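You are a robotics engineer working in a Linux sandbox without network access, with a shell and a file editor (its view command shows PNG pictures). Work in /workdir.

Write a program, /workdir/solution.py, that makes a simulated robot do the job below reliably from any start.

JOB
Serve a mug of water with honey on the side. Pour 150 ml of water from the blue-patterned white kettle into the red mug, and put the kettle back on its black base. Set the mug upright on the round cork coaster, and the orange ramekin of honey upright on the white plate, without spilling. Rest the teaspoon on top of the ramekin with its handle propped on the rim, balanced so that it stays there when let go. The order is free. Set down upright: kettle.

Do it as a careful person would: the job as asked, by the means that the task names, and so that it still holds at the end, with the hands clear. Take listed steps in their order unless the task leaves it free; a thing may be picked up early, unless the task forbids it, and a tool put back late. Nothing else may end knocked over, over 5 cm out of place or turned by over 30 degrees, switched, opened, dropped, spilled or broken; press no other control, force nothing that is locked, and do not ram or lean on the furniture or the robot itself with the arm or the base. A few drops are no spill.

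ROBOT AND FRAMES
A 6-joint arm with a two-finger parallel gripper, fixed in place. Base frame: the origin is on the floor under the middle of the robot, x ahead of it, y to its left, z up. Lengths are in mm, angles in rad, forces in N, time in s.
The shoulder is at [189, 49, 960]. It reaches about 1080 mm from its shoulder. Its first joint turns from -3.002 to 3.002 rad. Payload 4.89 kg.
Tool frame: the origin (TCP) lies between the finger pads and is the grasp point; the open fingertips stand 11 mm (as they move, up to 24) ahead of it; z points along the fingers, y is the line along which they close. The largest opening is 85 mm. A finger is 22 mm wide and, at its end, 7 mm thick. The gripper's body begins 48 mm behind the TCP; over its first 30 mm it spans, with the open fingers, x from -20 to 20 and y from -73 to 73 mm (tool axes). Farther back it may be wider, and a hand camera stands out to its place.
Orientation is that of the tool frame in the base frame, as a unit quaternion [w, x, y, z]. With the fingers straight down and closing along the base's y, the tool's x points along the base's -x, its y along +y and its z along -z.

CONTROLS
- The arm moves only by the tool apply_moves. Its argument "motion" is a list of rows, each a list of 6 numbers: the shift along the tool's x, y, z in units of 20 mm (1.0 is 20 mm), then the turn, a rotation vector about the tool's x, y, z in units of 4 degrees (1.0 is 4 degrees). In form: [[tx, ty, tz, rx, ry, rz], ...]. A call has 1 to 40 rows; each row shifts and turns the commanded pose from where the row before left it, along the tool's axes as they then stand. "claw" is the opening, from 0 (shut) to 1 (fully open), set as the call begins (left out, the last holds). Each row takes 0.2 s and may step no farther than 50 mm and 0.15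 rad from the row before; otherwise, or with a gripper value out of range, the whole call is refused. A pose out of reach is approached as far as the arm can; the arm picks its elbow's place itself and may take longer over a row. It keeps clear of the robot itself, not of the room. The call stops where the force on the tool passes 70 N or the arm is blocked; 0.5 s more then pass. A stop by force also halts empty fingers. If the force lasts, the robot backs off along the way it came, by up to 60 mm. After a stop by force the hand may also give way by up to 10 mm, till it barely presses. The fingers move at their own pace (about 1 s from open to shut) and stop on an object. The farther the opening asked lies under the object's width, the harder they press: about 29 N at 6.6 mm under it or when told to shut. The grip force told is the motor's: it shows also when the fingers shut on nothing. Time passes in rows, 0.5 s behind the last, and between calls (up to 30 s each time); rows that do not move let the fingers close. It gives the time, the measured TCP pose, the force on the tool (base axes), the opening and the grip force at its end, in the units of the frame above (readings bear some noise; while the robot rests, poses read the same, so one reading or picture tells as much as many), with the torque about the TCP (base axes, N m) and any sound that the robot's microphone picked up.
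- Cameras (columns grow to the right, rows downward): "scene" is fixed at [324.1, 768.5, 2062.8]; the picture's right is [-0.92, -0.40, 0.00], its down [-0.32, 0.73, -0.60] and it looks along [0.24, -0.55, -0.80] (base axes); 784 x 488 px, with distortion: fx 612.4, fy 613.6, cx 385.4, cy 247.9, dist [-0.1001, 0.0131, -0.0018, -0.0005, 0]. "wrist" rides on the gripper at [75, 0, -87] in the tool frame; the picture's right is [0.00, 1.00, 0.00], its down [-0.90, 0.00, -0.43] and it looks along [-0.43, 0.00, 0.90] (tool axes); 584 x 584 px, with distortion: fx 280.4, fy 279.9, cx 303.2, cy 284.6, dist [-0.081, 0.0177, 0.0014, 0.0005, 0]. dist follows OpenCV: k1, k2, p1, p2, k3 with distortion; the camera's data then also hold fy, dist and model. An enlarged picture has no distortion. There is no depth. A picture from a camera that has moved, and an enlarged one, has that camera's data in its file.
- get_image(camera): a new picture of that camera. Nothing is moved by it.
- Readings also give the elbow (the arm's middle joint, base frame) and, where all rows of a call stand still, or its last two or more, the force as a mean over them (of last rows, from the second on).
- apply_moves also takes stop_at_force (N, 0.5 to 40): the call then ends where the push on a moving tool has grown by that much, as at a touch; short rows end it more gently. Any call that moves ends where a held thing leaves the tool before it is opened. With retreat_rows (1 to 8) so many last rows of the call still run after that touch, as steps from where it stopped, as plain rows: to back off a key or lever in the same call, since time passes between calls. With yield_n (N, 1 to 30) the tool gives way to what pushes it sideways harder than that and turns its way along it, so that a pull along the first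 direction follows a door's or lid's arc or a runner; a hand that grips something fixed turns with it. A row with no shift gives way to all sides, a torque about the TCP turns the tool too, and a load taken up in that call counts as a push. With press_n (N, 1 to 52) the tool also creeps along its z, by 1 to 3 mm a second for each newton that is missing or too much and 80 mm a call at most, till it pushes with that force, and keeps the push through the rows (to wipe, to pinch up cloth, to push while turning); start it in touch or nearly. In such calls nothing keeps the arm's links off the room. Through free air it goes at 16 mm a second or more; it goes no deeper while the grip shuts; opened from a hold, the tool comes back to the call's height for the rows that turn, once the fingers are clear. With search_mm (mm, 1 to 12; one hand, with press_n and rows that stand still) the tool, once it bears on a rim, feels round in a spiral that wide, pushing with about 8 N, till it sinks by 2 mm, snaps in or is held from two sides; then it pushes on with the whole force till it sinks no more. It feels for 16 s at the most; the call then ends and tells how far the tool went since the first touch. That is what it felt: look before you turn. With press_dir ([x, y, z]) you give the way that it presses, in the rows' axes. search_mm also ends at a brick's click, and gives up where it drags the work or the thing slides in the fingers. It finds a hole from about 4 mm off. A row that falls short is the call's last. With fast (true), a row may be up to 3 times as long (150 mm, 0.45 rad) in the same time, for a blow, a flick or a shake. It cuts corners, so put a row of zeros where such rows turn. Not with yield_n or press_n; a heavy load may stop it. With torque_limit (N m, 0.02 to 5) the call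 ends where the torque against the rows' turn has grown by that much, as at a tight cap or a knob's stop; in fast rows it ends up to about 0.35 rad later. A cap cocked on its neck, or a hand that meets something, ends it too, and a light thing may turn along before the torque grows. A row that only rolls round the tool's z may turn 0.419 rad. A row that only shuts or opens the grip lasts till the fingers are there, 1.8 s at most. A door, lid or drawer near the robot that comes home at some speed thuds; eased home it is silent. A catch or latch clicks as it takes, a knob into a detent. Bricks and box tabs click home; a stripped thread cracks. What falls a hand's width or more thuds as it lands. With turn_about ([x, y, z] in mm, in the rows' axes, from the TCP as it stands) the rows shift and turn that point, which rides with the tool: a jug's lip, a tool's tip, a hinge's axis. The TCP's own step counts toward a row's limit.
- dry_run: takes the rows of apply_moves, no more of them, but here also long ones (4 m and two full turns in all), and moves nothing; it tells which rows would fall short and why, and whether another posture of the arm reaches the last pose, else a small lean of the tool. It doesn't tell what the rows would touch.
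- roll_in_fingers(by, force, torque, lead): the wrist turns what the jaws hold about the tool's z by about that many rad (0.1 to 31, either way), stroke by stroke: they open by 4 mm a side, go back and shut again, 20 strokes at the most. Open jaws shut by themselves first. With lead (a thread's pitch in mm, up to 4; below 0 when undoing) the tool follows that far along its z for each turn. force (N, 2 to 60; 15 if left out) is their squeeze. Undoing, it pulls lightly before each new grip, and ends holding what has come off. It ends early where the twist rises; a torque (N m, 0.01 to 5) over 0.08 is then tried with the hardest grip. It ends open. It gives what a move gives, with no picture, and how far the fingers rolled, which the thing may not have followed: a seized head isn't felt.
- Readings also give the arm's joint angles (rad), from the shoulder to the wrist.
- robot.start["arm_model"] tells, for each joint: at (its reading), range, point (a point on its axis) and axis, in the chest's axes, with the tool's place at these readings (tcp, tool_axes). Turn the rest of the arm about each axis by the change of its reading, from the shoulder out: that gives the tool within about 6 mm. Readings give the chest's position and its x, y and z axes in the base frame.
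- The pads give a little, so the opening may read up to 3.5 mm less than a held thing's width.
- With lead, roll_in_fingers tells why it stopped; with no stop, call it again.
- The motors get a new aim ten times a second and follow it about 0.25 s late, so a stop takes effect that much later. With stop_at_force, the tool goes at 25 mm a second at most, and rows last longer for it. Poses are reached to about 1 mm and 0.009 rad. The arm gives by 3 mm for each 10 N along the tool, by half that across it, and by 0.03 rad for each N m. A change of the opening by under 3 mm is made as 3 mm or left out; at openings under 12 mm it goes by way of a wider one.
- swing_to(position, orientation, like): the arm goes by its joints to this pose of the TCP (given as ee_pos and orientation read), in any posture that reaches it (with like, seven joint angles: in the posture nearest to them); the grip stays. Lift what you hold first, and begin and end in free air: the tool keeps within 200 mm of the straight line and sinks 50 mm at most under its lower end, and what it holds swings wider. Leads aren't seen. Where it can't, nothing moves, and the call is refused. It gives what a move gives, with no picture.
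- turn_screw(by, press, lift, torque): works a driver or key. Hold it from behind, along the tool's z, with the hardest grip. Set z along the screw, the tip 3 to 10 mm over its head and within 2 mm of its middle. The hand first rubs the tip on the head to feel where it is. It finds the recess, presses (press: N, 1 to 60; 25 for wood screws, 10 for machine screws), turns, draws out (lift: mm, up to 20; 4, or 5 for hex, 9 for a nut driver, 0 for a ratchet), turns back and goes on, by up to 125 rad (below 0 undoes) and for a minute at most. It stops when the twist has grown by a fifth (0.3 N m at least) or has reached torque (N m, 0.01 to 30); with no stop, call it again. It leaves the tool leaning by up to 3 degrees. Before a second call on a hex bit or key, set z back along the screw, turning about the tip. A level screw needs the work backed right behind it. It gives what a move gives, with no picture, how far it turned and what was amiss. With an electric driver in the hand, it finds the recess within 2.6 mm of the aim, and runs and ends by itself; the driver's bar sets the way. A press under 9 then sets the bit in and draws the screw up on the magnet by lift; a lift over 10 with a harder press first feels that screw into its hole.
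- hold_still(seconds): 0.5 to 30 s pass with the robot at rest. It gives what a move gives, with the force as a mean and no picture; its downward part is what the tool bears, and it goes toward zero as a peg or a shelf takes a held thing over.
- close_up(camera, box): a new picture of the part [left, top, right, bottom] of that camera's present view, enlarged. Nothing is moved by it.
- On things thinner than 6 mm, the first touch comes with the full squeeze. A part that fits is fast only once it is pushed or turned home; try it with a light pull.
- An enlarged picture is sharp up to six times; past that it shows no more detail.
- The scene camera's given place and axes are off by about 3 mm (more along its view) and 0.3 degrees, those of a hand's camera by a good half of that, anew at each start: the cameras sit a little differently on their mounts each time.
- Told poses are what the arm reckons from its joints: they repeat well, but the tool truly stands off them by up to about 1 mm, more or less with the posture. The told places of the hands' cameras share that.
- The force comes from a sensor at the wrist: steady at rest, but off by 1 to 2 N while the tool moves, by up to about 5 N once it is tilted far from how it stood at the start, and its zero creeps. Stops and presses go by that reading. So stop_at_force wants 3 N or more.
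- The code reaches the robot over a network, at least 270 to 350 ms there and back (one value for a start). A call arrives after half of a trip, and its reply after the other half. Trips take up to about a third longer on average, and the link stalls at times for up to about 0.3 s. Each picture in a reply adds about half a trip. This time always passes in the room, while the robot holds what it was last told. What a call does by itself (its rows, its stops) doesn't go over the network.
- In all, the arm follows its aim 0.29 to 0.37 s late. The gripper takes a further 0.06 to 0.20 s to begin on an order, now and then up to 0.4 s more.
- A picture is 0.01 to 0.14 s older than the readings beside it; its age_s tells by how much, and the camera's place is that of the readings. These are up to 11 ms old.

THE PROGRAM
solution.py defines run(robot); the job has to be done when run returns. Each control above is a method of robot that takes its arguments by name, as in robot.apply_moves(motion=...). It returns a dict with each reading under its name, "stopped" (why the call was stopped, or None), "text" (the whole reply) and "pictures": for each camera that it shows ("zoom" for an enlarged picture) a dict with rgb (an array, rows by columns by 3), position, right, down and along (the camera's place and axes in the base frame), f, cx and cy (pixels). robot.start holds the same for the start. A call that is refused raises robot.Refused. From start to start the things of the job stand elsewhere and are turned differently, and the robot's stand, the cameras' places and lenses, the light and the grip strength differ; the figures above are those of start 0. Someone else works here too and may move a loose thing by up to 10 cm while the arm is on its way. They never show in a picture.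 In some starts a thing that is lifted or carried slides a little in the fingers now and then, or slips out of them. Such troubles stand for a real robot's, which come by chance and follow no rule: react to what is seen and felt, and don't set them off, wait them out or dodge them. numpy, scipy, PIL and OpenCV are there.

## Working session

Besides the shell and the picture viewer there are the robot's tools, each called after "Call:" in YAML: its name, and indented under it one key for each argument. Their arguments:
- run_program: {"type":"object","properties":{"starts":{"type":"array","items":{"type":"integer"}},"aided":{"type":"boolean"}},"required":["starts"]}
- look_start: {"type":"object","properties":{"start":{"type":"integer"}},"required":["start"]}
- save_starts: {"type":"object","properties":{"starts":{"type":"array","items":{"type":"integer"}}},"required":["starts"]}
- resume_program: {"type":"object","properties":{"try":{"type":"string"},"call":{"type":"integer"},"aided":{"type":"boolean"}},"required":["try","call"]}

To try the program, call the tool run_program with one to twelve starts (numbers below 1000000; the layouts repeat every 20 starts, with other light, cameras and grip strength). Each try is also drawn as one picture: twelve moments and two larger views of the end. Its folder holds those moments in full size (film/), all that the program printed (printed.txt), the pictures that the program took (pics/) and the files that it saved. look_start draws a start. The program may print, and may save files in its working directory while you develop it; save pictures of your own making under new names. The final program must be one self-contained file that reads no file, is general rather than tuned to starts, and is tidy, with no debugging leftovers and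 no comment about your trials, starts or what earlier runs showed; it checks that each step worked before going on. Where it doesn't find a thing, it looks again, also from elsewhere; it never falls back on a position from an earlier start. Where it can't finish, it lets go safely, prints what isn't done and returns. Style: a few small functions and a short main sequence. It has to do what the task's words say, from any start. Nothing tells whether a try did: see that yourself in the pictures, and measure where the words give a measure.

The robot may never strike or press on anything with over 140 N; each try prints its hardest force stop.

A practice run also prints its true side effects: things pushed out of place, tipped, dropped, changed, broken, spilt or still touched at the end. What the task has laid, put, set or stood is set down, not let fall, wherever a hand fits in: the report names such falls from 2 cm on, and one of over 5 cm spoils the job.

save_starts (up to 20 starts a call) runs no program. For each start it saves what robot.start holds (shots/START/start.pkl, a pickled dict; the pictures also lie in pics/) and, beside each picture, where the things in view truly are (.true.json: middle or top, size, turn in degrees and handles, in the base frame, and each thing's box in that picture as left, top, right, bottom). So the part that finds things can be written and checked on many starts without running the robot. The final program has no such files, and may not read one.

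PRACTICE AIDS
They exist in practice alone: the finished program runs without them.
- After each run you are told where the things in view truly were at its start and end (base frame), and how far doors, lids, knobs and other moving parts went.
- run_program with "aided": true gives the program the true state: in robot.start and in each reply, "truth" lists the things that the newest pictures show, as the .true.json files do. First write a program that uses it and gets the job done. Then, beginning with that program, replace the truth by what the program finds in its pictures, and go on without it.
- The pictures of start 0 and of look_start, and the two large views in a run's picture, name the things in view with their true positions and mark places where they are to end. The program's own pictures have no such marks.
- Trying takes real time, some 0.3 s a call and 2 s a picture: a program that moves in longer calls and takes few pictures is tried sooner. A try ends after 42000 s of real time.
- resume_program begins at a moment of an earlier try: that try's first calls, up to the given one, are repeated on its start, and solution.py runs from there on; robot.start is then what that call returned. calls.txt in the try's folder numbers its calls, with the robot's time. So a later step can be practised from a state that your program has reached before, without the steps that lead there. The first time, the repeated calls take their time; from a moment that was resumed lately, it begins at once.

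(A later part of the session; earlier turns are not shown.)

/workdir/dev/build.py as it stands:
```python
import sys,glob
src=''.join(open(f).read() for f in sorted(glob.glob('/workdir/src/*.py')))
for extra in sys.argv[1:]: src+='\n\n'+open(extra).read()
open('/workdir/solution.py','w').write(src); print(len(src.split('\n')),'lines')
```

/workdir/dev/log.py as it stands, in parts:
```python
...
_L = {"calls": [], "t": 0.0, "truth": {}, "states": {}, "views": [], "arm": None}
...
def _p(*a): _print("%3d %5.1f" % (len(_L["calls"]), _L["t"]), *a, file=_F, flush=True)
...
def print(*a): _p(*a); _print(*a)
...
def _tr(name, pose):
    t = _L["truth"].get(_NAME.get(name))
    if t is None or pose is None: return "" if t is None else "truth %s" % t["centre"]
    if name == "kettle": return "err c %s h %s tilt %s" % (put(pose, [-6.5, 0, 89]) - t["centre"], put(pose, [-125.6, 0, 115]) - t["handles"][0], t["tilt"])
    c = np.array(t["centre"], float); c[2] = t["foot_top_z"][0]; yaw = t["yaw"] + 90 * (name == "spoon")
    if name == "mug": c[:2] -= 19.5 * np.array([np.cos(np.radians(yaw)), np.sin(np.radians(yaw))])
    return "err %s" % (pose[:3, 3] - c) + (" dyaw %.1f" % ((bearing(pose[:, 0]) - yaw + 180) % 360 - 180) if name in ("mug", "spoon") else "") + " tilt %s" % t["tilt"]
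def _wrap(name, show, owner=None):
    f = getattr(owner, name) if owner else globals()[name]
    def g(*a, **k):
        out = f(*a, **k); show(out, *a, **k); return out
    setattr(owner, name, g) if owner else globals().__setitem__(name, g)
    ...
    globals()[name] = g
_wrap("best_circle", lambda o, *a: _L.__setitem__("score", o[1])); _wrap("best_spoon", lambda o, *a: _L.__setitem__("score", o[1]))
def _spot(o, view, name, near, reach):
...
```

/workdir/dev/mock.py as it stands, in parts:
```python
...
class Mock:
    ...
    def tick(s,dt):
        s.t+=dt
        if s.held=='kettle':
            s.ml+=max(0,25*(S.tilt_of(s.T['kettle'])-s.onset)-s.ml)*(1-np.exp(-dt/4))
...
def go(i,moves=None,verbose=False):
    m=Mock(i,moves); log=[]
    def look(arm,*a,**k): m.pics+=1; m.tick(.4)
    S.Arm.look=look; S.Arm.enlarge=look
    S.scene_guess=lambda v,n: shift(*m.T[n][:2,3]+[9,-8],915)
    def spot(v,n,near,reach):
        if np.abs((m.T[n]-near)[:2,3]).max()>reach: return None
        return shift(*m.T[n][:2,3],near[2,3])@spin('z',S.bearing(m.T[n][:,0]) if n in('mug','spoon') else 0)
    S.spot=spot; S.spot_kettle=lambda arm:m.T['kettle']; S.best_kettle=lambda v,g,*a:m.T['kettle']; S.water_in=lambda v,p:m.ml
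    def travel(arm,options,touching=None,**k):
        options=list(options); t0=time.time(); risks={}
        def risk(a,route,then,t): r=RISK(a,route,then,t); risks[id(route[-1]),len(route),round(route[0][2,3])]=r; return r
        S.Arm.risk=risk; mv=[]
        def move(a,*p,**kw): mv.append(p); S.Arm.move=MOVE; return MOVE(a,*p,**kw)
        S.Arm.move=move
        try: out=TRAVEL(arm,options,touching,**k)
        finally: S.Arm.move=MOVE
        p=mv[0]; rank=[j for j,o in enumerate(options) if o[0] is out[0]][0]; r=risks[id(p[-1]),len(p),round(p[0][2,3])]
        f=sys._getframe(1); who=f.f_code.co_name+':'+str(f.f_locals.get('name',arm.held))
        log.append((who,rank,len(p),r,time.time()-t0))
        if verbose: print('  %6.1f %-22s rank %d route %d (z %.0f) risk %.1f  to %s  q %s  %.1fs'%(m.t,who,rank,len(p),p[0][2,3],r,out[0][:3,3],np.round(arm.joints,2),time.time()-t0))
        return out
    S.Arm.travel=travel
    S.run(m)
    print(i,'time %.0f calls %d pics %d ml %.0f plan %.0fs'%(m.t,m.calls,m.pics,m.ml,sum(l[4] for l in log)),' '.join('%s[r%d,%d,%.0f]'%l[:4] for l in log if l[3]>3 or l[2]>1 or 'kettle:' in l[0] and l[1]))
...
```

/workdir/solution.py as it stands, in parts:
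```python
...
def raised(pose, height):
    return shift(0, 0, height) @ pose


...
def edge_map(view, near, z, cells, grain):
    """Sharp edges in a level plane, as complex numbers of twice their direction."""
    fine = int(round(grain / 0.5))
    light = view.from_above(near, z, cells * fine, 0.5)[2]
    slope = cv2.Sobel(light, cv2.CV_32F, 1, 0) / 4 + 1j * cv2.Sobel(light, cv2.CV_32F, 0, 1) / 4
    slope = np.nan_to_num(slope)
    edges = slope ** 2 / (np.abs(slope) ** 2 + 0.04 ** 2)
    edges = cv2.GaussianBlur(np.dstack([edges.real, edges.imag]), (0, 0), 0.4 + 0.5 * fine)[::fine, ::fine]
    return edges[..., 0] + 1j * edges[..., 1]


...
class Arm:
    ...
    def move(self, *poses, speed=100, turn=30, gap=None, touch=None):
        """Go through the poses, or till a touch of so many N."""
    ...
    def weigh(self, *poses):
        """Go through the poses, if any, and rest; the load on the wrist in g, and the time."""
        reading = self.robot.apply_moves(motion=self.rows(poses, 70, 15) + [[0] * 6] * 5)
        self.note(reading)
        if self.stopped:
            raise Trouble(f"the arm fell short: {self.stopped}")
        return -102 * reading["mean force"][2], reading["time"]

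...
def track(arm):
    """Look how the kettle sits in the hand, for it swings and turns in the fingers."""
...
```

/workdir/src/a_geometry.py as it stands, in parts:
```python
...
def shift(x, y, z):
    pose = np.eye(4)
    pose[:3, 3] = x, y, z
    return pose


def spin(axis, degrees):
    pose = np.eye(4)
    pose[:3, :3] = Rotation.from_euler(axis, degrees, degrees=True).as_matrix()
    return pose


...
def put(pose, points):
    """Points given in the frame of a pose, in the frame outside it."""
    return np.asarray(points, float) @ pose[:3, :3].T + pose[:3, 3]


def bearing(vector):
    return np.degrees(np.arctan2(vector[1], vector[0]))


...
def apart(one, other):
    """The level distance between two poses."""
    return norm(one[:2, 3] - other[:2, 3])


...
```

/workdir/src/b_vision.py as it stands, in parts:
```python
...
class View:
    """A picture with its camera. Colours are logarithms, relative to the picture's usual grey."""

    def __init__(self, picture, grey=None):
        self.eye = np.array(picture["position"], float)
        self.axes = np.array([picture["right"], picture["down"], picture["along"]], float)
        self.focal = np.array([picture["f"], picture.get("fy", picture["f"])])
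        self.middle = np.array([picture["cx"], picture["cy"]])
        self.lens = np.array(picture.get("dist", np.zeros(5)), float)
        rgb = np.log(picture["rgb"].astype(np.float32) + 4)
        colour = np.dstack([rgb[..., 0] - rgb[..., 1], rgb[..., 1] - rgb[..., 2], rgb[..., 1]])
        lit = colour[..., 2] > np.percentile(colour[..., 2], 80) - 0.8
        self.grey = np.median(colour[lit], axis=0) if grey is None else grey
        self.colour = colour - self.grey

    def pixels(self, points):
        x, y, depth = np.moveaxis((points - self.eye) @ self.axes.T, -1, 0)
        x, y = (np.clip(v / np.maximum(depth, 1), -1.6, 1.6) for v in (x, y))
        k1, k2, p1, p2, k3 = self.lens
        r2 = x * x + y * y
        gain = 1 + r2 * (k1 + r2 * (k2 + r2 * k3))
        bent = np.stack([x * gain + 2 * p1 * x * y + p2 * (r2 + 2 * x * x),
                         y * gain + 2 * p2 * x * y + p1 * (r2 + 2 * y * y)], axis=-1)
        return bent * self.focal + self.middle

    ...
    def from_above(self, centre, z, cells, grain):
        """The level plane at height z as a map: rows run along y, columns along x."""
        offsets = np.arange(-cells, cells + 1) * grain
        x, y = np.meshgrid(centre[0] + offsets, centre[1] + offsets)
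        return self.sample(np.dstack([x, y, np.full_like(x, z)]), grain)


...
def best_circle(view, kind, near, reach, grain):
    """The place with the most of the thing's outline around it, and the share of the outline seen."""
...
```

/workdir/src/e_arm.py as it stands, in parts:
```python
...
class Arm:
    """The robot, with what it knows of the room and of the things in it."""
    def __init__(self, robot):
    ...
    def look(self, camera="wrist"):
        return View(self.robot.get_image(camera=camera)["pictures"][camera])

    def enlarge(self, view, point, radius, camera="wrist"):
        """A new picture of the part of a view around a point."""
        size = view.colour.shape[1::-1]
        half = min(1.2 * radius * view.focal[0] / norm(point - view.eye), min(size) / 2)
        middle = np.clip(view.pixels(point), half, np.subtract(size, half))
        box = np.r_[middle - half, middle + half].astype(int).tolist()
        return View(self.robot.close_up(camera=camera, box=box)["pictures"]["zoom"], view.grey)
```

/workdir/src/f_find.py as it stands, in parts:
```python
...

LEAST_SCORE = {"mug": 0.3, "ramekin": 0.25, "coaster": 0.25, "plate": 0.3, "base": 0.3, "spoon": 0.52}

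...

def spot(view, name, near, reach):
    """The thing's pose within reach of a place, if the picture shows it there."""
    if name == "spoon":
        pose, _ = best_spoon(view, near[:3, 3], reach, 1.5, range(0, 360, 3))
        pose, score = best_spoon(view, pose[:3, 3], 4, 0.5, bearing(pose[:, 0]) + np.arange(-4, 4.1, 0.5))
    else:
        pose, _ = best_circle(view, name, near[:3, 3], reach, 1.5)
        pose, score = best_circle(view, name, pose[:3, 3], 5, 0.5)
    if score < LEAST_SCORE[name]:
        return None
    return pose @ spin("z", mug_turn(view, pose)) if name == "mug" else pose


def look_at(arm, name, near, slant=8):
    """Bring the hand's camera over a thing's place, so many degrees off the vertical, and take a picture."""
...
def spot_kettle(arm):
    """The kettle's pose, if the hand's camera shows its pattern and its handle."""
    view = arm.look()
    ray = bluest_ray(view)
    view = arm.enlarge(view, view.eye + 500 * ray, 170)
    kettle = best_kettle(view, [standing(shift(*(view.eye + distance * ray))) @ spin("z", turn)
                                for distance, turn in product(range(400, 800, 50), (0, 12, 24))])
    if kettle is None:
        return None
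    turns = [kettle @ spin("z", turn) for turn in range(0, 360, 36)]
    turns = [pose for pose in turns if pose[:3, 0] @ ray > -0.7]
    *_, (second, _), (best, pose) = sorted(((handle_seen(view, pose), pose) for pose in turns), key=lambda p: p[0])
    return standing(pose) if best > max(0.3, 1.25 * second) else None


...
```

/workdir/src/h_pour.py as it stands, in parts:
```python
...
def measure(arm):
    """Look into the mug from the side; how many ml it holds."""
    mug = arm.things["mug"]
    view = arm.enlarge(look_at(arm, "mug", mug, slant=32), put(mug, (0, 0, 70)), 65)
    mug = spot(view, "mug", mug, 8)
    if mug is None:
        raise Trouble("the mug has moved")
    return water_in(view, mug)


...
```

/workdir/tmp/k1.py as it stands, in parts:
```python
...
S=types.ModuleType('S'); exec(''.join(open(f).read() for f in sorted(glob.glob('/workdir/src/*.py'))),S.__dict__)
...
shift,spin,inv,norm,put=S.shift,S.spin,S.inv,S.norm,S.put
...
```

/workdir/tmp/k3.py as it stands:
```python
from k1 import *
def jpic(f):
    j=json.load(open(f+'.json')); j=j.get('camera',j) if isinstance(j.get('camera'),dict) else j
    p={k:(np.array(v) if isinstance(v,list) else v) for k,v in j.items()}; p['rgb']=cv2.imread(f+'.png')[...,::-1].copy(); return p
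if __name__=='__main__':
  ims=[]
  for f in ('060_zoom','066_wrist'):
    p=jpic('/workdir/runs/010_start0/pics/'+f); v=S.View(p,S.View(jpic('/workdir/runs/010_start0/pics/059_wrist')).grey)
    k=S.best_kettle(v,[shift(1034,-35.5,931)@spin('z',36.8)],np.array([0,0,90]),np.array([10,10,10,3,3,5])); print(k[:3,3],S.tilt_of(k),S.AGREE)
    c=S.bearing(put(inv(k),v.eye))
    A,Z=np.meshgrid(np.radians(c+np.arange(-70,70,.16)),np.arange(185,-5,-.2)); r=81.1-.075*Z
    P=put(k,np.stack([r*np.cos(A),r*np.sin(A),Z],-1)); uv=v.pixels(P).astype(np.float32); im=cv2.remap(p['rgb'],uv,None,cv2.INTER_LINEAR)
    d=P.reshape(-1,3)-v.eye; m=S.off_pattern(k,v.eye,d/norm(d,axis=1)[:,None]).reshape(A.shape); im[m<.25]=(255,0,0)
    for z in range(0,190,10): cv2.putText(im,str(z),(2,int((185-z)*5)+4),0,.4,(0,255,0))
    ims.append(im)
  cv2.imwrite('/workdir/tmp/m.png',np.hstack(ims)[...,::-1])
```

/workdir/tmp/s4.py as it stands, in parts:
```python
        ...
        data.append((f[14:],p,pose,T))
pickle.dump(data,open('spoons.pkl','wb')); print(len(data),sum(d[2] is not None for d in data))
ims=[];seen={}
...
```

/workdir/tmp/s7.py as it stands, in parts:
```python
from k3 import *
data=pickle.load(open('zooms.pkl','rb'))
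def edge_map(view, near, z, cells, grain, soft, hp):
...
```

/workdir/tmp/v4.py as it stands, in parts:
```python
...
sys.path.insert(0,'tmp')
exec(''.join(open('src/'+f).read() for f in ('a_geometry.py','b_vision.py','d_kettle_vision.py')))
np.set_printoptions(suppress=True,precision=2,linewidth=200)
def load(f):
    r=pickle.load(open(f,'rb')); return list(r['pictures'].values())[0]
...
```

```bash
cd /workdir && cat > src/c_spoon.py <<'E'
def edge_map(view, near, z, cells, grain):
    """Sharp edges in a level plane, as complex numbers of twice their direction."""
    fine = int(round(grain / 0.5))
    light = view.from_above(near, z, cells * fine, 0.5)[2]
    slope = np.nan_to_num(np.dstack(np.gradient(cv2.GaussianBlur(light, (0, 0), 0.6))))
    slope = (slope - cv2.GaussianBlur(slope, (0, 0), 8)) @ [1j, 1]
    edges = slope ** 2 / (np.abs(slope) ** 2 + 0.025 ** 2)
    edges = cv2.GaussianBlur(np.dstack([edges.real, edges.imag]), (0, 0), 0.4 + 0.5 * fine)
    return edges[::fine, ::fine] @ np.array([1, 1j], np.complex64)


def spoon_outline():
    """The sides of the handle and the quarters of the bowl, as their height, their points and the way these face."""
    x = np.linspace(-64, 4, 10)
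    lines = [(2.3, x + 1j * np.interp(x, [-66, 6], [5.7, 2.9]), -np.ones(10))]
    for angles in np.linspace(0.15, 1.0, 6), np.linspace(1.3, 2.75, 7):
        facing = np.exp(2j * np.arctan2(19.3 * np.sin(angles), 13.3 * np.cos(angles)))
        lines.append((7.5, 50 + 19.3 * np.cos(angles) + 13.3j * np.sin(angles), facing))
    return lines + [(z, points.conj(), facing.conj()) for z, points, facing in lines]


def best_spoon(view, near, reach, grain, yaws):
    """The pose in which all parts of the spoon's outline meet edges, and how well they do."""
    cells, border = int(reach / grain), int(75 / grain)
    width = 2 * cells + 1
    maps = {z: edge_map(view, near, near[2] + z, cells + border, grain) for z in (2.3, 7.5)}

    def match(z, points, facing, turn):
        corners = np.round(points * turn / grain) + border * (1 + 1j)
        weights = np.conj(facing * turn ** 2).astype(np.complex64)
        total = sum(maps[z][int(c.imag):, int(c.real):][:width, :width] * w for c, w in zip(corners, weights))
        return np.maximum(total.real / len(points), 0.02)

    best = (-1, 0, 0, 0)
    for yaw in yaws:
        score = np.prod([match(*line, np.exp(1j * np.radians(yaw))) for line in spoon_outline()], axis=0) ** (1 / 6)
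        best = max(best, (score.max(), *np.unravel_index(score.argmax(), score.shape), yaw))
    score, row, column, yaw = best
    return shift(*(near + grain * np.array([column - cells, row - cells, 0]))) @ spin("z", yaw), score
E
cd tmp; cat > s9.py <<'E'
from k3 import *
data=pickle.load(open('zooms.pkl','rb')); R={True:[],False:[]}
for f,pw,pz,p,s,ok,true in data:
    ok=S.apart(p,true)<20 and p[:3,0]@true[:3,0]>.95
    q=true if ok else p
    v=S.View(pz,S.View(pw).grey); p2,s2=S.best_spoon(v,q[:3,3],8,.5,S.bearing(q[:,0])+np.arange(-6,6.1,1)); R[ok].append(round(float(s2),2))
print('zoom true',sorted(R[True])[:10],np.median(R[True]),'false',sorted(R[False])[-10:])
rng=np.random.default_rng(0); out=[]; t0=time.time()
W=[(f,p,pose) for f,p,pose,T in pickle.load(open('spoons.pkl','rb'))]+[(d[0],d[1],d[6]) for d in data]
for f,p,pose in W:
    v=S.View(p); c=v.eye+p['along']*0; near=v.eye+np.array([0,0,0.]); 
    ang=np.degrees(np.arccos((v.eye[2]-pose[2,3])/norm(v.eye-pose[:3,3]))); uv=v.pixels(put(pose,[(-70,0,0),(70,0,0)]))
    if ang>33 or uv.min()<0 or uv.max()>583 or uv[:,1].max()>315: continue
    reach=140 if pose[2,3]<920 else 25
    near=(v.eye*[1,1,0]+pose[:3,3]*[1,1,2])/2 if reach>30 else pose[:3,3]
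    q,s=S.best_spoon(v,near,reach,1.5,range(0,360,3)); e=S.apart(q,pose); dy=(S.bearing(q[:,0])-S.bearing(pose[:,0])+180)%360-180
    q2,s2=S.best_spoon(v,q[:3,3],4,.5,S.bearing(q[:,0])+np.arange(-4,4.1,.5))
    out.append((round(float(s),2),round(float(s2),2),f[9:12]+f[-14:-8],int(ang),int(e),int(dy),reach))
print(len(out),(time.time()-t0)/len(out)); print('wrong',[o for o in out if o[4]>7 or abs(o[5])>6]); print(sorted(out)[:12])
E
python3 s9.py
```

```text
zoom true [0.4, 0.54, 0.54, 0.54, 0.54, 0.54, 0.55, 0.56, 0.56, 0.56] 0.62 false [0.38, 0.38, 0.39, 0.39, 0.4, 0.4, 0.4, 0.41, 0.41, 0.42]
68 0.5111299332450417
wrong [(0.22, 0.23, '2/p/188_w', 7, 14, -1, 25), (0.25, 0.3, '5/p/147_w', 6, 187, 177, 140), (0.26, 0.3, '5/p/165_w', 6, 188, 180, 140), (0.26, 0.32, '5/p/183_w', 6, 189, 180, 140), (0.25, 0.31, '5/p/201_w', 6, 188, 180, 140), (0.25, 0.35, '7/p/153_w', 7, 101, -178, 140), (0.21, 0.32, '105s/009_', 8, 184, 165, 140), (0.28, 0.3, '107s/036_', 7, 154, -163, 140), (0.35, 0.39, '107s/039_', 24, 156, -55, 140), (0.29, 0.37, '112s/038_', 24, 165, 168, 140)]
[(0.21, 0.32, '105s/009_', 8, 184, 165, 140), (0.21, 0.34, '10//132_w', 29, 5, -3, 140), (0.22, 0.23, '2/p/188_w', 7, 14, -1, 25), (0.22, 0.29, '2/p/165_w', 7, 6, -1, 25), (0.22, 0.32, '104s/038_', 24, 1, 0, 140), (0.23, 0.32, '2/p/210_w', 7, 6, -1, 25), (0.24, 0.31, '2/p/163_w', 5, 6, 2, 25), (0.24, 0.34, '2/p/208_w', 5, 6, 2, 25), (0.25, 0.3, '5/p/147_w', 6, 187, 177, 140), (0.25, 0.31, '5/p/201_w', 6, 188, 180, 140), (0.25, 0.35, '7/p/153_w', 7, 101, -178, 140), (0.25, 0.36, '114s/038_', 24, 1, -1, 140)]
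```

```bash
cd /workdir/tmp; cat > s10.py <<'E'
from k3 import *
import itertools
data=pickle.load(open('zooms.pkl','rb'))
W=[(f,p,pose) for f,p,pose,T in pickle.load(open('spoons.pkl','rb'))]+[(d[0],d[1],d[6]) for d in data]
sel=[]
for f,p,pose in W:
    v=S.View(p); ang=np.degrees(np.arccos((v.eye[2]-pose[2,3])/norm(v.eye-pose[:3,3]))); uv=v.pixels(put(pose,[(-70,0,0),(70,0,0)]))
    if ang>33 or uv.min()<0 or uv.max()>583 or uv[:,1].max()>315: continue
    reach=140 if pose[2,3]<920 else 25
    sel.append((f,v,pose,reach,(v.eye*[1,1,0]+pose[:3,3]*[1,1,2])/2 if reach>30 else pose[:3,3]))
src=open('/workdir/src/c_spoon.py').read()
def variant(name,subs):
    s=src
    for a,b in subs: assert a in s,a; s=s.replace(a,b)
    exec(s,S.__dict__); bad=[]
    for f,v,pose,reach,near in sel:
        q,sc=S.best_spoon(v,near,reach,1.5,range(0,360,3)); e=S.apart(q,pose); dy=(S.bearing(q[:,0])-S.bearing(pose[:,0])+180)%360-180
        if e>8 or abs(dy)>6: bad.append(f[9:12]+f[-14:-9])
    R={True:[],False:[]}
    for f,pw,pz,p,s,ok,true in data:
        ok=S.apart(p,true)<20 and p[:3,0]@true[:3,0]>.95
        if s<.3 and not ok: continue
        q=true if ok else p
        v=S.View(pz,S.View(pw).grey); p2,s2=S.best_spoon(v,q[:3,3],6,.5,S.bearing(q[:,0])+np.arange(-5,5.1,1)); R[ok].append(round(float(s2),2))
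    print(name,len(bad),bad,'true',sorted(R[True])[1:5],'false',sorted(R[False])[-4:],flush=True)
k=int(sys.argv[1])
V=[('hp16',[('(0, 0), 8)','(0, 0), 16)')]),('nohp',[('slope - cv2.GaussianBlur(slope, (0, 0), 8)','slope')]),
('floor',[('np.maximum(total.real / len(points), 0.02)','np.maximum(total.real / len(points), 0) + 0.1')]),
('soft.015',[('0.025 **','0.015 **')]),('soft.015 hp16',[('0.025 **','0.015 **'),('(0, 0), 8)','(0, 0), 16)')]),('soft.012 nohp',[('0.025 **','0.012 **'),('slope - cv2.GaussianBlur(slope, (0, 0), 8)','slope')]),
('soft.01 hp16',[('0.025 **','0.01 **'),('(0, 0), 8)','(0, 0), 16)')]),('soft.01 hp8',[('0.025 **','0.01 **')])]
for v in V[k::2]: variant(*v)
E
OMP_NUM_THREADS=1 python3 s10.py 0 & OMP_NUM_THREADS=1 python3 s10.py 1; wait
```

```text
nohp 14 ['2/p/128_', '2/p/131_', '2/p/159_', '2/p/161_', '2/p/165_', '2/p/188_', '2/p/208_', '2/p/210_', '5/p/165_', '5/p/183_', '5/p/201_', '105s/009', '107s/036', '107s/039'] true [0.53, 0.54, 0.55, 0.56] false [0.46, 0.46, 0.46, 0.48]
hp16 11 ['2/p/161_', '2/p/163_', '2/p/165_', '2/p/188_', '2/p/208_', '5/p/147_', '5/p/165_', '5/p/183_', '5/p/201_', '107s/036', '107s/039'] true [0.54, 0.55, 0.55, 0.55] false [0.41, 0.42, 0.43, 0.44]
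soft.015 8 ['2/p/188_', '5/p/147_', '5/p/165_', '5/p/183_', '5/p/201_', '107s/036', '107s/039', '112s/038'] true [0.58, 0.6, 0.61, 0.61] false [0.46, 0.46, 0.47, 0.47]
floor 12 ['2/p/163_', '2/p/165_', '2/p/188_', '2/p/208_', '5/p/147_', '5/p/165_', '5/p/183_', '5/p/201_', '7/p/153_', '107s/036', '107s/039', '112s/038'] true [0.64, 0.64, 0.64, 0.64] false [0.52, 0.52, 0.52, 0.54]
soft.012 nohp 14 ['1/p/136_', '2/p/039_', '2/p/159_', '2/p/161_', '2/p/165_', '2/p/188_', '2/p/208_', '2/p/210_', '5/p/147_', '5/p/201_', '105s/009', '107s/036', '107s/039', '118s/040'] true [0.62, 0.63, 0.63, 0.64] false [0.56, 0.56, 0.57, 0.57]
soft.015 hp16 10 ['2/p/163_', '2/p/165_', '2/p/188_', '2/p/208_', '2/p/210_', '5/p/147_', '5/p/165_', '5/p/183_', '5/p/201_', '107s/039'] true [0.61, 0.61, 0.61, 0.62] false [0.47, 0.47, 0.47, 0.5]
soft.01 hp8 8 ['2/p/188_', '5/p/147_', '5/p/165_', '5/p/183_', '5/p/201_', '107s/036', '107s/039', '112s/038'] true [0.6, 0.63, 0.64, 0.64] false [0.5, 0.51, 0.51, 0.51]
soft.01 hp16 7 ['2/p/163_', '2/p/165_', '2/p/188_', '2/p/208_', '2/p/210_', '5/p/201_', '105s/009'] true [0.63, 0.64, 0.64, 0.64] false [0.51, 0.51, 0.51, 0.53]
```

```bash
cd /workdir && python3 - <<'E'
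def sub(f,a,b,n=1):
    s=open('src/'+f).read(); assert s.count(a)==n,(f,a,s.count(a)); open('src/'+f,'w').write(s.replace(a,b))
sub('c_spoon.py','0.025 **','0.015 **')
sub('b_vision.py','''    def __init__(self, picture, grey=None):
''','''    def __init__(self, picture, robot=None, grey=None):
        self.robot = robot
''')
sub('b_vision.py','''    def pixels(self, points):''','''    def enlarged(self, point, radius):
        """A new picture of the part around a point, from the hand's camera as it still stands."""
        size = self.colour.shape[1::-1]
        half = min(1.2 * radius * self.focal[0] / norm(point - self.eye), min(size) / 2)
        middle = np.clip(self.pixels(point), half, np.subtract(size, half))
        box = np.r_[middle - half, middle + half].astype(int).tolist()
        return View(self.robot.close_up(camera="wrist", box=box)["pictures"]["zoom"], grey=self.grey)

    def pixels(self, points):''')
s=open('src/e_arm.py').read(); i=s.index('\n    def enlarge('); s=s[:i]; s=s.replace('["pictures"][camera])','["pictures"][camera], self.robot)'); open('src/e_arm.py','w').write(s)
sub('f_find.py','arm.enlarge(view, view.eye + 500 * ray, 170)','view.enlarged(view.eye + 500 * ray, 170)')
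sub('h_pour.py','arm.enlarge(look_at(arm, "mug", mug, slant=32), put(mug, (0, 0, 70)), 65)','look_at(arm, "mug", mug, slant=32).enlarged(put(mug, (0, 0, 70)), 65)')
sub('f_find.py',', "spoon": 0.52}','}')
sub('f_find.py','''def spot(view, name, near, reach):
    """The thing's pose within reach of a place, if the picture shows it there."""
    if name == "spoon":
        pose, _ = best_spoon(view, near[:3, 3], reach, 1.5, range(0, 360, 3))
        pose, score = best_spoon(view, pose[:3, 3], 4, 0.5, bearing(pose[:, 0]) + np.arange(-4, 4.1, 0.5))
    else:
        pose, _ = best_circle(view, name, near[:3, 3], reach, 1.5)
        pose, score = best_circle(view, name, pose[:3, 3], 5, 0.5)
''','''def spot_spoon(view, near, reach):
    """The spoon mirrors its surroundings and looks much like the fork, so it is sought in enlarged parts of a view."""
    offsets, reach = ((-70, 70), 70) if reach > 70 else ((0,), reach)
    for x, y in product(offsets, offsets):
        middle = near[:3, 3] + (x, y, 0)
        pose, score = best_spoon(view.enlarged(middle, reach + 65), middle, reach, 1.5, range(0, 360, 3))
        if score > 0.2:
            yaws = bearing(pose[:, 0]) + np.arange(-4, 4.1, 0.5)
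            pose, score = best_spoon(view.enlarged(pose[:3, 3], 75), pose[:3, 3], 5, 0.5, yaws)
            if score > (0.52 if reach > 25 else 0.45):
                return pose
    return None


def spot(view, name, near, reach):
    """The thing's pose within reach of a place, if the picture shows it there."""
    if name == "spoon":
        return spot_spoon(view, near, reach)
    pose, _ = best_circle(view, name, near[:3, 3], reach, 1.5)
    pose, score = best_circle(view, name, pose[:3, 3], 5, 0.5)
''')
s=open('dev/log.py').read()
s=s.replace('_wrap("best_spoon", lambda o, *a: _L.__setitem__("score", o[1]))','_wrap("best_spoon", lambda o, *a: (_L.__setitem__("score", o[1]), _p("   spoon", a[2], "%.2f" % o[1], _tr("spoon", o[0]))))')
open('dev/log.py','w').write(s)
s=open('dev/mock.py').read()
s=s.replace("def look(arm,*a,**k): m.pics+=1; m.tick(.4)","def look(arm,*a,**k): m.pics+=1; m.tick(.4); return types.SimpleNamespace(enlarged=lambda *a:None)").replace("; S.Arm.enlarge=look","")
open('dev/mock.py','w').write(s)
E
python3 dev/mock.py 0 12 14 18 slip | uniq -c | cut -c1-200; python3 - <<'E'
import pickle
L=pickle.load(open('/workdir/runs/015_start1/log.pkl','rb')); print(L['truth'].keys()); 
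for c in L['calls'][:16]:
    t=c[2].get('truth'); t=t['things'] if isinstance(t,dict) else t or []
    for x in t:
        if x['name'] in('mug','ceramic kettle'): m=x
print(m)
E
python3 dev/build.py dev/log.py
```

```text
      1 Done
      1 0 time 275 calls 117 pics 56 ml 152 plan 1s 
      1 Done
      1 12 time 282 calls 117 pics 56 ml 152 plan 4s take_kettle:None[r1,1,0]
      1 Done
      1 14 time 279 calls 117 pics 55 ml 152 plan 4s take_kettle:None[r1,1,0] peek:mug[r0,3,0] return_kettle:kettle[r1,1,0]
      1 Done
      1 18 time 284 calls 118 pics 56 ml 152 plan 4s look_at:coaster[r16,3,5] peek:mug[r0,3,0]
dict_keys(['ceramic kettle', 'mug', 'cork coaster', 'ramekin', 'side plate', 'teaspoon', 'sink light switch', 'kettle lid'])
{'name': 'mug', 'centre': [684.0, 39.0, 962.0], 'size': [119.0, 80.0, 93.0], 'yaw': -11.0, 'tilt': 0, 'foot_top_z': [915.0, 1008.0], 'handles': [[736.0, 29.0, 968.0]]}
1092 lines
```

```bash
cd /workdir && cat > dev/cal.py <<'E'
_C = {}
def _weighings(arm, label):
    p = _C["pose"]; v = [arm.weigh(raised(p, 4 * (i % 2)))[0] for i in range(1, 7)]
    _p("CAL", label, "%.1f" % np.mean(v), np.array(v))
_travel = Arm.travel
def _tv(arm, options, touching=None, **k):
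    out = _travel(arm, options, touching, **k)
    if touching == "mug" and arm.held == "kettle" and "pose" not in _C:
        _C["pose"] = out[0]; _weighings(arm, "before"); track(arm)
    return out
Arm.travel = _tv
_rk = right_kettle
def right_kettle(arm):
    _rk(arm)
    if "pose" in _C and "done" not in _C:
        _C["done"] = 1
        arm.move(_C["pose"], speed=70, turn=15); _weighings(arm, "after"); track(arm); _rk(arm)
E
python3 dev/build.py dev/log.py dev/cal.py && python3 -c "import ast;ast.parse(open('solution.py').read())"
```

```text
1111 lines
```

Call:
run_program:
  starts: [2,3,7,5,14,12,18,19,0,16]
  aided: true

```text
start 2: the program ran to its end; ended at 342 s after 181 calls; force stops 0; side effects: none; picture: runs/017_start2/film.png
truly, at the start (base frame, mm): ceramic kettle middle [1064.0, -4.0, 1020.0], turned -143.0 degrees; mug middle [739.0, 342.0, 962.0], turned 26.0 degrees; cork coaster middle [542.0, 3.0, 918.0], turned 44.0 degrees; ramekin middle [713.0, 144.0, 936.0], turned -50.0 degrees; side plate middle [698.0, -387.0, 927.0], turned 38.0 degrees; teaspoon middle [680.0, -206.0, 919.0], turned -61.0 degrees; cake fork middle [467.0, 212.0, 919.0], turned -45.0 degrees
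truly, at the end (base frame, mm): ceramic kettle middle [1068.0, -7.0, 1020.0], turned -138.0 degrees; mug middle [559.0, 4.0, 967.0], turned -1.0 degrees; cork coaster middle [542.0, 3.0, 918.0], turned 44.0 degrees; ramekin middle [698.0, -386.0, 941.0], turned -35.0 degrees; side plate middle [698.0, -387.0, 927.0], turned 38.0 degrees; teaspoon middle [688.0, -392.0, 965.0], turned -61.0 degrees; cake fork middle [467.0, 212.0, 919.0], turned -45.0 degrees
truly, parts that move: sink light switch turns from 0 (shut) to 40 (open) degrees: 40 at the start, 40 to 40 on the way, 40 at the end; kettle lid turns from 0 (shut) to 82 (open) degrees: -0 at the start, -0 to -0 on the way, -0 at the end
Done

start 3: the program ran to its end; ended at 398 s after 222 calls; force stops 0; side effects: none; picture: runs/017_start3/film.png
truly, at the start (base frame, mm): ceramic kettle middle [1028.0, 31.0, 1020.0], turned -143.0 degrees; mug middle [748.0, 219.0, 962.0], turned 59.0 degrees; cork coaster middle [501.0, 190.0, 918.0], turned -30.0 degrees; ramekin middle [822.0, -69.0, 936.0], turned -131.0 degrees; side plate middle [609.0, -276.0, 927.0], turned 149.0 degrees; teaspoon middle [467.0, -14.0, 919.0], turned -81.0 degrees; cake fork middle [431.0, 248.0, 919.0], turned -45.0 degrees
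truly, at the end (base frame, mm): ceramic kettle middle [1031.0, 27.0, 1020.0], turned -139.0 degrees; mug middle [509.0, 205.0, 968.0], turned 68.0 degrees; cork coaster middle [501.0, 190.0, 918.0], turned -30.0 degrees; ramekin middle [605.0, -280.0, 941.0], turned -159.0 degrees; side plate middle [609.0, -276.0, 927.0], turned 149.0 degrees; teaspoon middle [594.0, -276.0, 965.0], turned -117.0 degrees; cake fork middle [431.0, 248.0, 919.0], turned -45.0 degrees
truly, parts that move: kettle lid turns from 0 (shut) to 82 (open) degrees: -0 at the start, -0 to -0 on the way, -0 at the end; sink light switch turns from 0 (shut) to 40 (open) degrees: 40 at the start, 40 to 40 on the way, 40 at the end; kettle switch turns from 0 (shut) to 14 (open) degrees: -0 at the start, -0 to -0 on the way, -0 at the end; pan drawer slides from 0 (shut) to 450 (open) mm: 0 at the start, 0 to 0 on the way, 0 at the end
Trouble: the spoon is not in the hand
Done

start 7: the program ran to its end; ended at 569 s after 393 calls; force stops 0; side effects: teaspoon lies in ramekin, not on its rim; picture: runs/017_start7/film.png
truly, at the start (base frame, mm): ceramic kettle middle [1099.0, -40.0, 1020.0], turned -143.0 degrees; mug middle [854.0, 227.0, 962.0], turned 104.0 degrees; cork coaster middle [673.0, 6.0, 918.0], turned -171.0 degrees; ramekin middle [547.0, -1.0, 936.0], turned 128.0 degrees; side plate middle [667.0, -334.0, 927.0], turned 52.0 degrees; teaspoon middle [449.0, -214.0, 919.0], turned 22.0 degrees; faucet spout middle [428.0, -722.0, 1248.0], turned to 0.0 degrees (shut -35.0, open 70.0)
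truly, at the end (base frame, mm): ceramic kettle middle [1100.0, -39.0, 1020.0], turned -140.0 degrees; mug middle [674.0, 23.0, 968.0], turned 91.0 degrees; cork coaster middle [673.0, 6.0, 918.0], turned -171.0 degrees; ramekin middle [664.0, -336.0, 941.0], turned 100.0 degrees; side plate middle [667.0, -334.0, 927.0], turned 52.0 degrees; teaspoon middle [449.0, -214.0, 919.0], turned 22.0 degrees; cake fork middle [502.0, 177.0, 919.0], turned -45.0 degrees
truly, parts that move: faucet spout turns from -35 (shut) to 70 (open) degrees: 0 at the start, 0 to 0 on the way, 0 at the end; kettle lid turns from 0 (shut) to 82 (open) degrees: -0 at the start, -0 to -0 on the way, -0 at the end; sink light switch turns from 0 (shut) to 40 (open) degrees: 40 at the start, 40 to 40 on the way, 40 at the end; faucet lever turns from 0 (shut) to 50 (open) degrees: -0 at the start, -0 to -0 on the way, -0 at the end
Trouble: the spoon is not to be seen
Trouble: the spoon is not to be seen
Trouble: the spoon is not to be seen
Trouble: the spoon is not to be seen
Not done: spoon on the ramekin

start 5: the program ran to its end; ended at 354 s after 193 calls; force stops 0; side effects: none; picture: runs/017_start5/film.png
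truly, at the start (base frame, mm): ceramic kettle middle [1099.0, -39.0, 1020.0], turned -143.0 degrees; mug middle [780.0, 183.0, 962.0], turned 54.0 degrees; cork coaster middle [602.0, 26.0, 918.0], turned -145.0 degrees; ramekin middle [783.0, -131.0, 936.0], turned -86.0 degrees; side plate middle [659.0, -335.0, 927.0], turned 56.0 degrees; teaspoon middle [571.0, -143.0, 919.0], turned 60.0 degrees
truly, at the end (base frame, mm): ceramic kettle middle [1102.0, -42.0, 1020.0], turned -142.0 degrees; mug middle [617.0, 39.0, 967.0], turned 44.0 degrees; cork coaster middle [602.0, 26.0, 918.0], turned -145.0 degrees; ramekin middle [658.0, -340.0, 941.0], turned -105.0 degrees; side plate middle [659.0, -335.0, 927.0], turned 56.0 degrees; teaspoon middle [667.0, -334.0, 965.0], turned 120.0 degrees; cake fork middle [502.0, 177.0, 919.0], turned -45.0 degrees
truly, parts that move: kettle lid turns from 0 (shut) to 82 (open) degrees: -0 at the start, -0 to -0 on the way, -0 at the end; sink light switch turns from 0 (shut) to 40 (open) degrees: 40 at the start, 40 to 40 on the way, 40 at the end
Done

start 14: the program ran to its end; ended at 380 s after 194 calls; force stops 0; side effects: none; picture: runs/017_start14/film.png
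truly, at the start (base frame, mm): ceramic kettle middle [1099.0, 31.0, 1020.0], turned -143.0 degrees; mug middle [944.0, 334.0, 962.0], turned -175.0 degrees; cork coaster middle [689.0, 130.0, 918.0], turned -160.0 degrees; ramekin middle [835.0, 73.0, 936.0], turned 6.0 degrees; side plate middle [728.0, -334.0, 927.0], turned -122.0 degrees; teaspoon middle [586.0, -67.0, 919.0], turned -77.0 degrees
truly, at the end (base frame, mm): ceramic kettle middle [1102.0, 30.0, 1020.0], turned -141.0 degrees; mug middle [671.0, 128.0, 967.0], turned 176.0 degrees; cork coaster middle [689.0, 130.0, 918.0], turned -160.0 degrees; ramekin middle [727.0, -336.0, 941.0], turned 3.0 degrees; side plate middle [728.0, -334.0, 927.0], turned -122.0 degrees; teaspoon middle [718.0, -343.0, 965.0], turned -57.0 degrees; cake fork middle [502.0, 248.0, 919.0], turned -45.0 degrees
truly, parts that move: kettle lid turns from 0 (shut) to 82 (open) degrees: -0 at the start, -0 to -0 on the way, -0 at the end; sink light switch turns from 0 (shut) to 40 (open) degrees: 40 at the start, 40 to 40 on the way, 40 at the end; faucet spout turns from -35 (shut) to 70 (open) degrees: 0 at the start, 0 to 0 on the way, 0 at the end; kettle switch turns from 0 (shut) to 14 (open) degrees: -0 at the start, -0 to -0 on the way, -0 at the end
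Done

start 12: the program ran to its end; ended at 548 s after 285 calls; force stops 0; side effects: kettle tipped; picture: runs/017_start12/film.png
truly, at the start (base frame, mm): ceramic kettle middle [1099.0, -39.0, 1020.0], turned -143.0 degrees; mug middle [953.0, 268.0, 962.0], turned -76.0 degrees; cork coaster middle [557.0, 62.0, 918.0], turned -111.0 degrees; ramekin middle [819.0, -62.0, 936.0], turned -12.0 degrees; side plate middle [705.0, -398.0, 927.0], turned -90.0 degrees; teaspoon middle [479.0, -201.0, 919.0], turned 162.0 degrees
truly, at the end (base frame, mm): ceramic kettle middle [806.0, -36.0, 1016.0], turned 135.0 degrees; mug middle [542.0, 53.0, 967.0], turned -153.0 degrees; kettle base top [1105.0, -35.0, 932.0], turned -135.0 degrees; cork coaster middle [557.0, 62.0, 918.0], turned -111.0 degrees; ramekin middle [702.0, -402.0, 941.0], turned -31.0 degrees; side plate middle [705.0, -398.0, 927.0], turned -90.0 degrees; teaspoon middle [701.0, -393.0, 965.0], turned 178.0 degrees; kettle switch middle [717.0, 13.0, 934.0], turned to -0.0 degrees (shut 0.0, open 14.0); kettle lid middle [804.0, -127.0, 1036.0], turned to -0.0 degrees (shut 0.0, open 82.0); cake fork middle [502.0, 177.0, 919.0], turned -45.0 degrees
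truly, parts that move: kettle lid turns from 0 (shut) to 82 (open) degrees: -0 at the start, -0 to -0 on the way, -0 at the end; faucet spout turns from -35 (shut) to 70 (open) degrees: 0 at the start, 0 to 0 on the way, 0 at the end; sink light switch turns from 0 (shut) to 40 (open) degrees: 40 at the start, 40 to 40 on the way, 40 at the end; kettle switch turns from 0 (shut) to 14 (open) degrees: -0 at the start, -0 to -0 on the way, -0 at the end
Trouble: the arm fell short: stopped in row 9: the held thing left the tool; the commanded pose is now the measured one
Trouble: the kettle is not in the hand
Trouble: the kettle is not in the hand
Trouble: the kettle is not in the hand
Trouble: the kettle is not in the hand
Trouble: there is no clear way
Trouble: the kettle is not to be seen
Trouble: the kettle is not to be seen
Trouble: there is no clear way
Trouble: there is no clear way
Trouble: there is no clear way
Trouble: there is no clear way
Trouble: there is no clear way
Trouble: there is no clear way
Trouble: there is no clear way
Trouble: there is no clear way
Trouble: the spoon is not in the hand
Not done: water in the mug, kettle on its base

start 18: the program ran to its end; ended at 400 s after 213 calls; force stops 0; side effects: none; picture: runs/017_start18/film.png
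truly, at the start (base frame, mm): ceramic kettle middle [1064.0, -75.0, 1020.0], turned -143.0 degrees; mug middle [887.0, 260.0, 962.0], turned 176.0 degrees; cork coaster middle [528.0, 52.0, 918.0], turned -56.0 degrees; ramekin middle [613.0, -249.0, 936.0], turned -147.0 degrees; side plate middle [738.0, -346.0, 927.0], turned -37.0 degrees; teaspoon middle [473.0, -339.0, 919.0], turned 68.0 degrees; cake fork middle [467.0, 142.0, 919.0], turned -45.0 degrees
truly, at the end (base frame, mm): ceramic kettle middle [1064.0, -75.0, 1020.0], turned -138.0 degrees; mug middle [511.0, 54.0, 967.0], turned 161.0 degrees; cork coaster middle [528.0, 52.0, 918.0], turned -56.0 degrees; ramekin middle [739.0, -345.0, 941.0], turned -146.0 degrees; side plate middle [738.0, -346.0, 927.0], turned -37.0 degrees; teaspoon middle [749.0, -340.0, 965.0], turned 123.0 degrees; cake fork middle [467.0, 142.0, 919.0], turned -45.0 degrees
truly, parts that move: kettle lid turns from 0 (shut) to 82 (open) degrees: -0 at the start, -0 to -0 on the way, -0 at the end; sink light switch turns from 0 (shut) to 40 (open) degrees: 40 at the start, 40 to 40 on the way, 40 at the end; kettle switch turns from 0 (shut) to 14 (open) degrees: -0 at the start, -0 to -0 on the way, 0 at the end; pan drawer slides from 0 (shut) to 450 (open) mm: 0 at the start, 0 to 0 on the way, 0 at the end
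Trouble: the arm fell short: stopped in row 9: the held thing left the tool; the commanded pose is now the measured one
Done

start 19: the program ran to its end; ended at 588 s after 413 calls; force stops 0; side effects: teaspoon lies in ramekin, not on its rim; side plate was pushed out of place; picture: runs/017_start19/film.png
truly, at the start (base frame, mm): ceramic kettle middle [1099.0, 31.0, 1020.0], turned -143.0 degrees; mug middle [908.0, 285.0, 962.0], turned 134.0 degrees; cork coaster middle [566.0, 76.0, 918.0], turned -144.0 degrees; ramekin middle [847.0, 132.0, 936.0], turned -160.0 degrees; side plate middle [706.0, -58.0, 927.0], turned -105.0 degrees; teaspoon middle [464.0, -117.0, 919.0], turned 72.0 degrees
truly, at the end (base frame, mm): ceramic kettle middle [1094.0, 33.0, 1020.0], turned -140.0 degrees; mug middle [555.0, 92.0, 968.0], turned 130.0 degrees; cork coaster middle [566.0, 76.0, 918.0], turned -144.0 degrees; ramekin middle [670.0, -79.0, 941.0], turned -179.0 degrees; side plate middle [667.0, -75.0, 927.0], turned -138.0 degrees; teaspoon middle [464.0, -117.0, 919.0], turned 72.0 degrees; cake fork middle [502.0, 248.0, 919.0], turned -45.0 degrees
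truly, parts that move: kettle lid turns from 0 (shut) to 82 (open) degrees: -0 at the start, -0 to -0 on the way, -0 at the end; sink light switch turns from 0 (shut) to 40 (open) degrees: 40 at the start, 40 to 40 on the way, 40 at the end; kettle switch turns from 0 (shut) to 14 (open) degrees: -0 at the start, -0 to -0 on the way, -0 at the end; faucet spout turns from -35 (shut) to 70 (open) degrees: 0 at the start, 0 to 0 on the way, 0 at the end
Trouble: the spoon is not to be seen
Trouble: the spoon is not to be seen
Trouble: the spoon is not to be seen
Trouble: the spoon is not to be seen
Not done: spoon on the ramekin

start 0: the program ran to its end; ended at 403 s after 217 calls; force stops 0; side effects: none; picture: runs/017_start0/film.png
truly, at the start (base frame, mm): ceramic kettle middle [1028.0, -40.0, 1020.0], turned -143.0 degrees; mug middle [597.0, 351.0, 962.0], turned 81.0 degrees; cork coaster middle [509.0, 55.0, 918.0], turned 27.0 degrees; ramekin middle [555.0, -141.0, 936.0], turned -142.0 degrees; side plate middle [594.0, -349.0, 927.0], turned 59.0 degrees; teaspoon middle [453.0, -101.0, 919.0], turned 147.0 degrees; faucet spout middle [358.0, -722.0, 1248.0], turned to 0.0 degrees (shut -35.0, open 70.0)
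truly, at the end (base frame, mm): ceramic kettle middle [1031.0, -40.0, 1020.0], turned -138.0 degrees; mug middle [519.0, 70.0, 968.0], turned 58.0 degrees; cork coaster middle [509.0, 55.0, 918.0], turned 27.0 degrees; ramekin middle [596.0, -349.0, 941.0], turned -162.0 degrees; side plate middle [594.0, -349.0, 927.0], turned 59.0 degrees; teaspoon middle [606.0, -354.0, 965.0], turned 57.0 degrees; cake fork middle [431.0, 177.0, 919.0], turned -45.0 degrees
truly, parts that move: faucet spout turns from -35 (shut) to 70 (open) degrees: 0 at the start, 0 to 0 on the way, 0 at the end; kettle lid turns from 0 (shut) to 82 (open) degrees: -0 at the start, -0 to -0 on the way, -0 at the end; sink light switch turns from 0 (shut) to 40 (open) degrees: 40 at the start, 40 to 40 on the way, 40 at the end
Trouble: the spoon is not in the hand
Done

start 16: the program ran to its end; ended at 378 s after 205 calls; force stops 0; side effects: none; picture: runs/017_start16/film.png
truly, at the start (base frame, mm): ceramic kettle middle [1099.0, -39.0, 1020.0], turned -143.0 degrees; mug middle [867.0, 172.0, 962.0], turned 90.0 degrees; cork coaster middle [675.0, 197.0, 918.0], turned -39.0 degrees; ramekin middle [739.0, 81.0, 936.0], turned -18.0 degrees; side plate middle [776.0, -363.0, 927.0], turned -39.0 degrees; teaspoon middle [570.0, -202.0, 919.0], turned 60.0 degrees
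truly, at the end (base frame, mm): ceramic kettle middle [1103.0, -42.0, 1020.0], turned -143.0 degrees; mug middle [669.0, 214.0, 967.0], turned 109.0 degrees; cork coaster middle [675.0, 197.0, 918.0], turned -39.0 degrees; ramekin middle [775.0, -362.0, 941.0], turned -25.0 degrees; side plate middle [776.0, -363.0, 927.0], turned -39.0 degrees; teaspoon middle [784.0, -354.0, 965.0], turned 123.0 degrees; cake fork middle [502.0, 177.0, 919.0], turned -45.0 degrees
truly, parts that move: kettle lid turns from 0 (shut) to 82 (open) degrees: -0 at the start, -0 to -0 on the way, -0 at the end; sink light switch turns from 0 (shut) to 40 (open) degrees: 40 at the start, 40 to 40 on the way, 40 at the end; kettle switch turns from 0 (shut) to 14 (open) degrees: -0 at the start, -0 to -0 on the way, 0 at the end; pan drawer slides from 0 (shut) to 450 (open) mm: 0 at the start, 0 to 0 on the way, 0 at the end
Trouble: the mug has moved
Done
```

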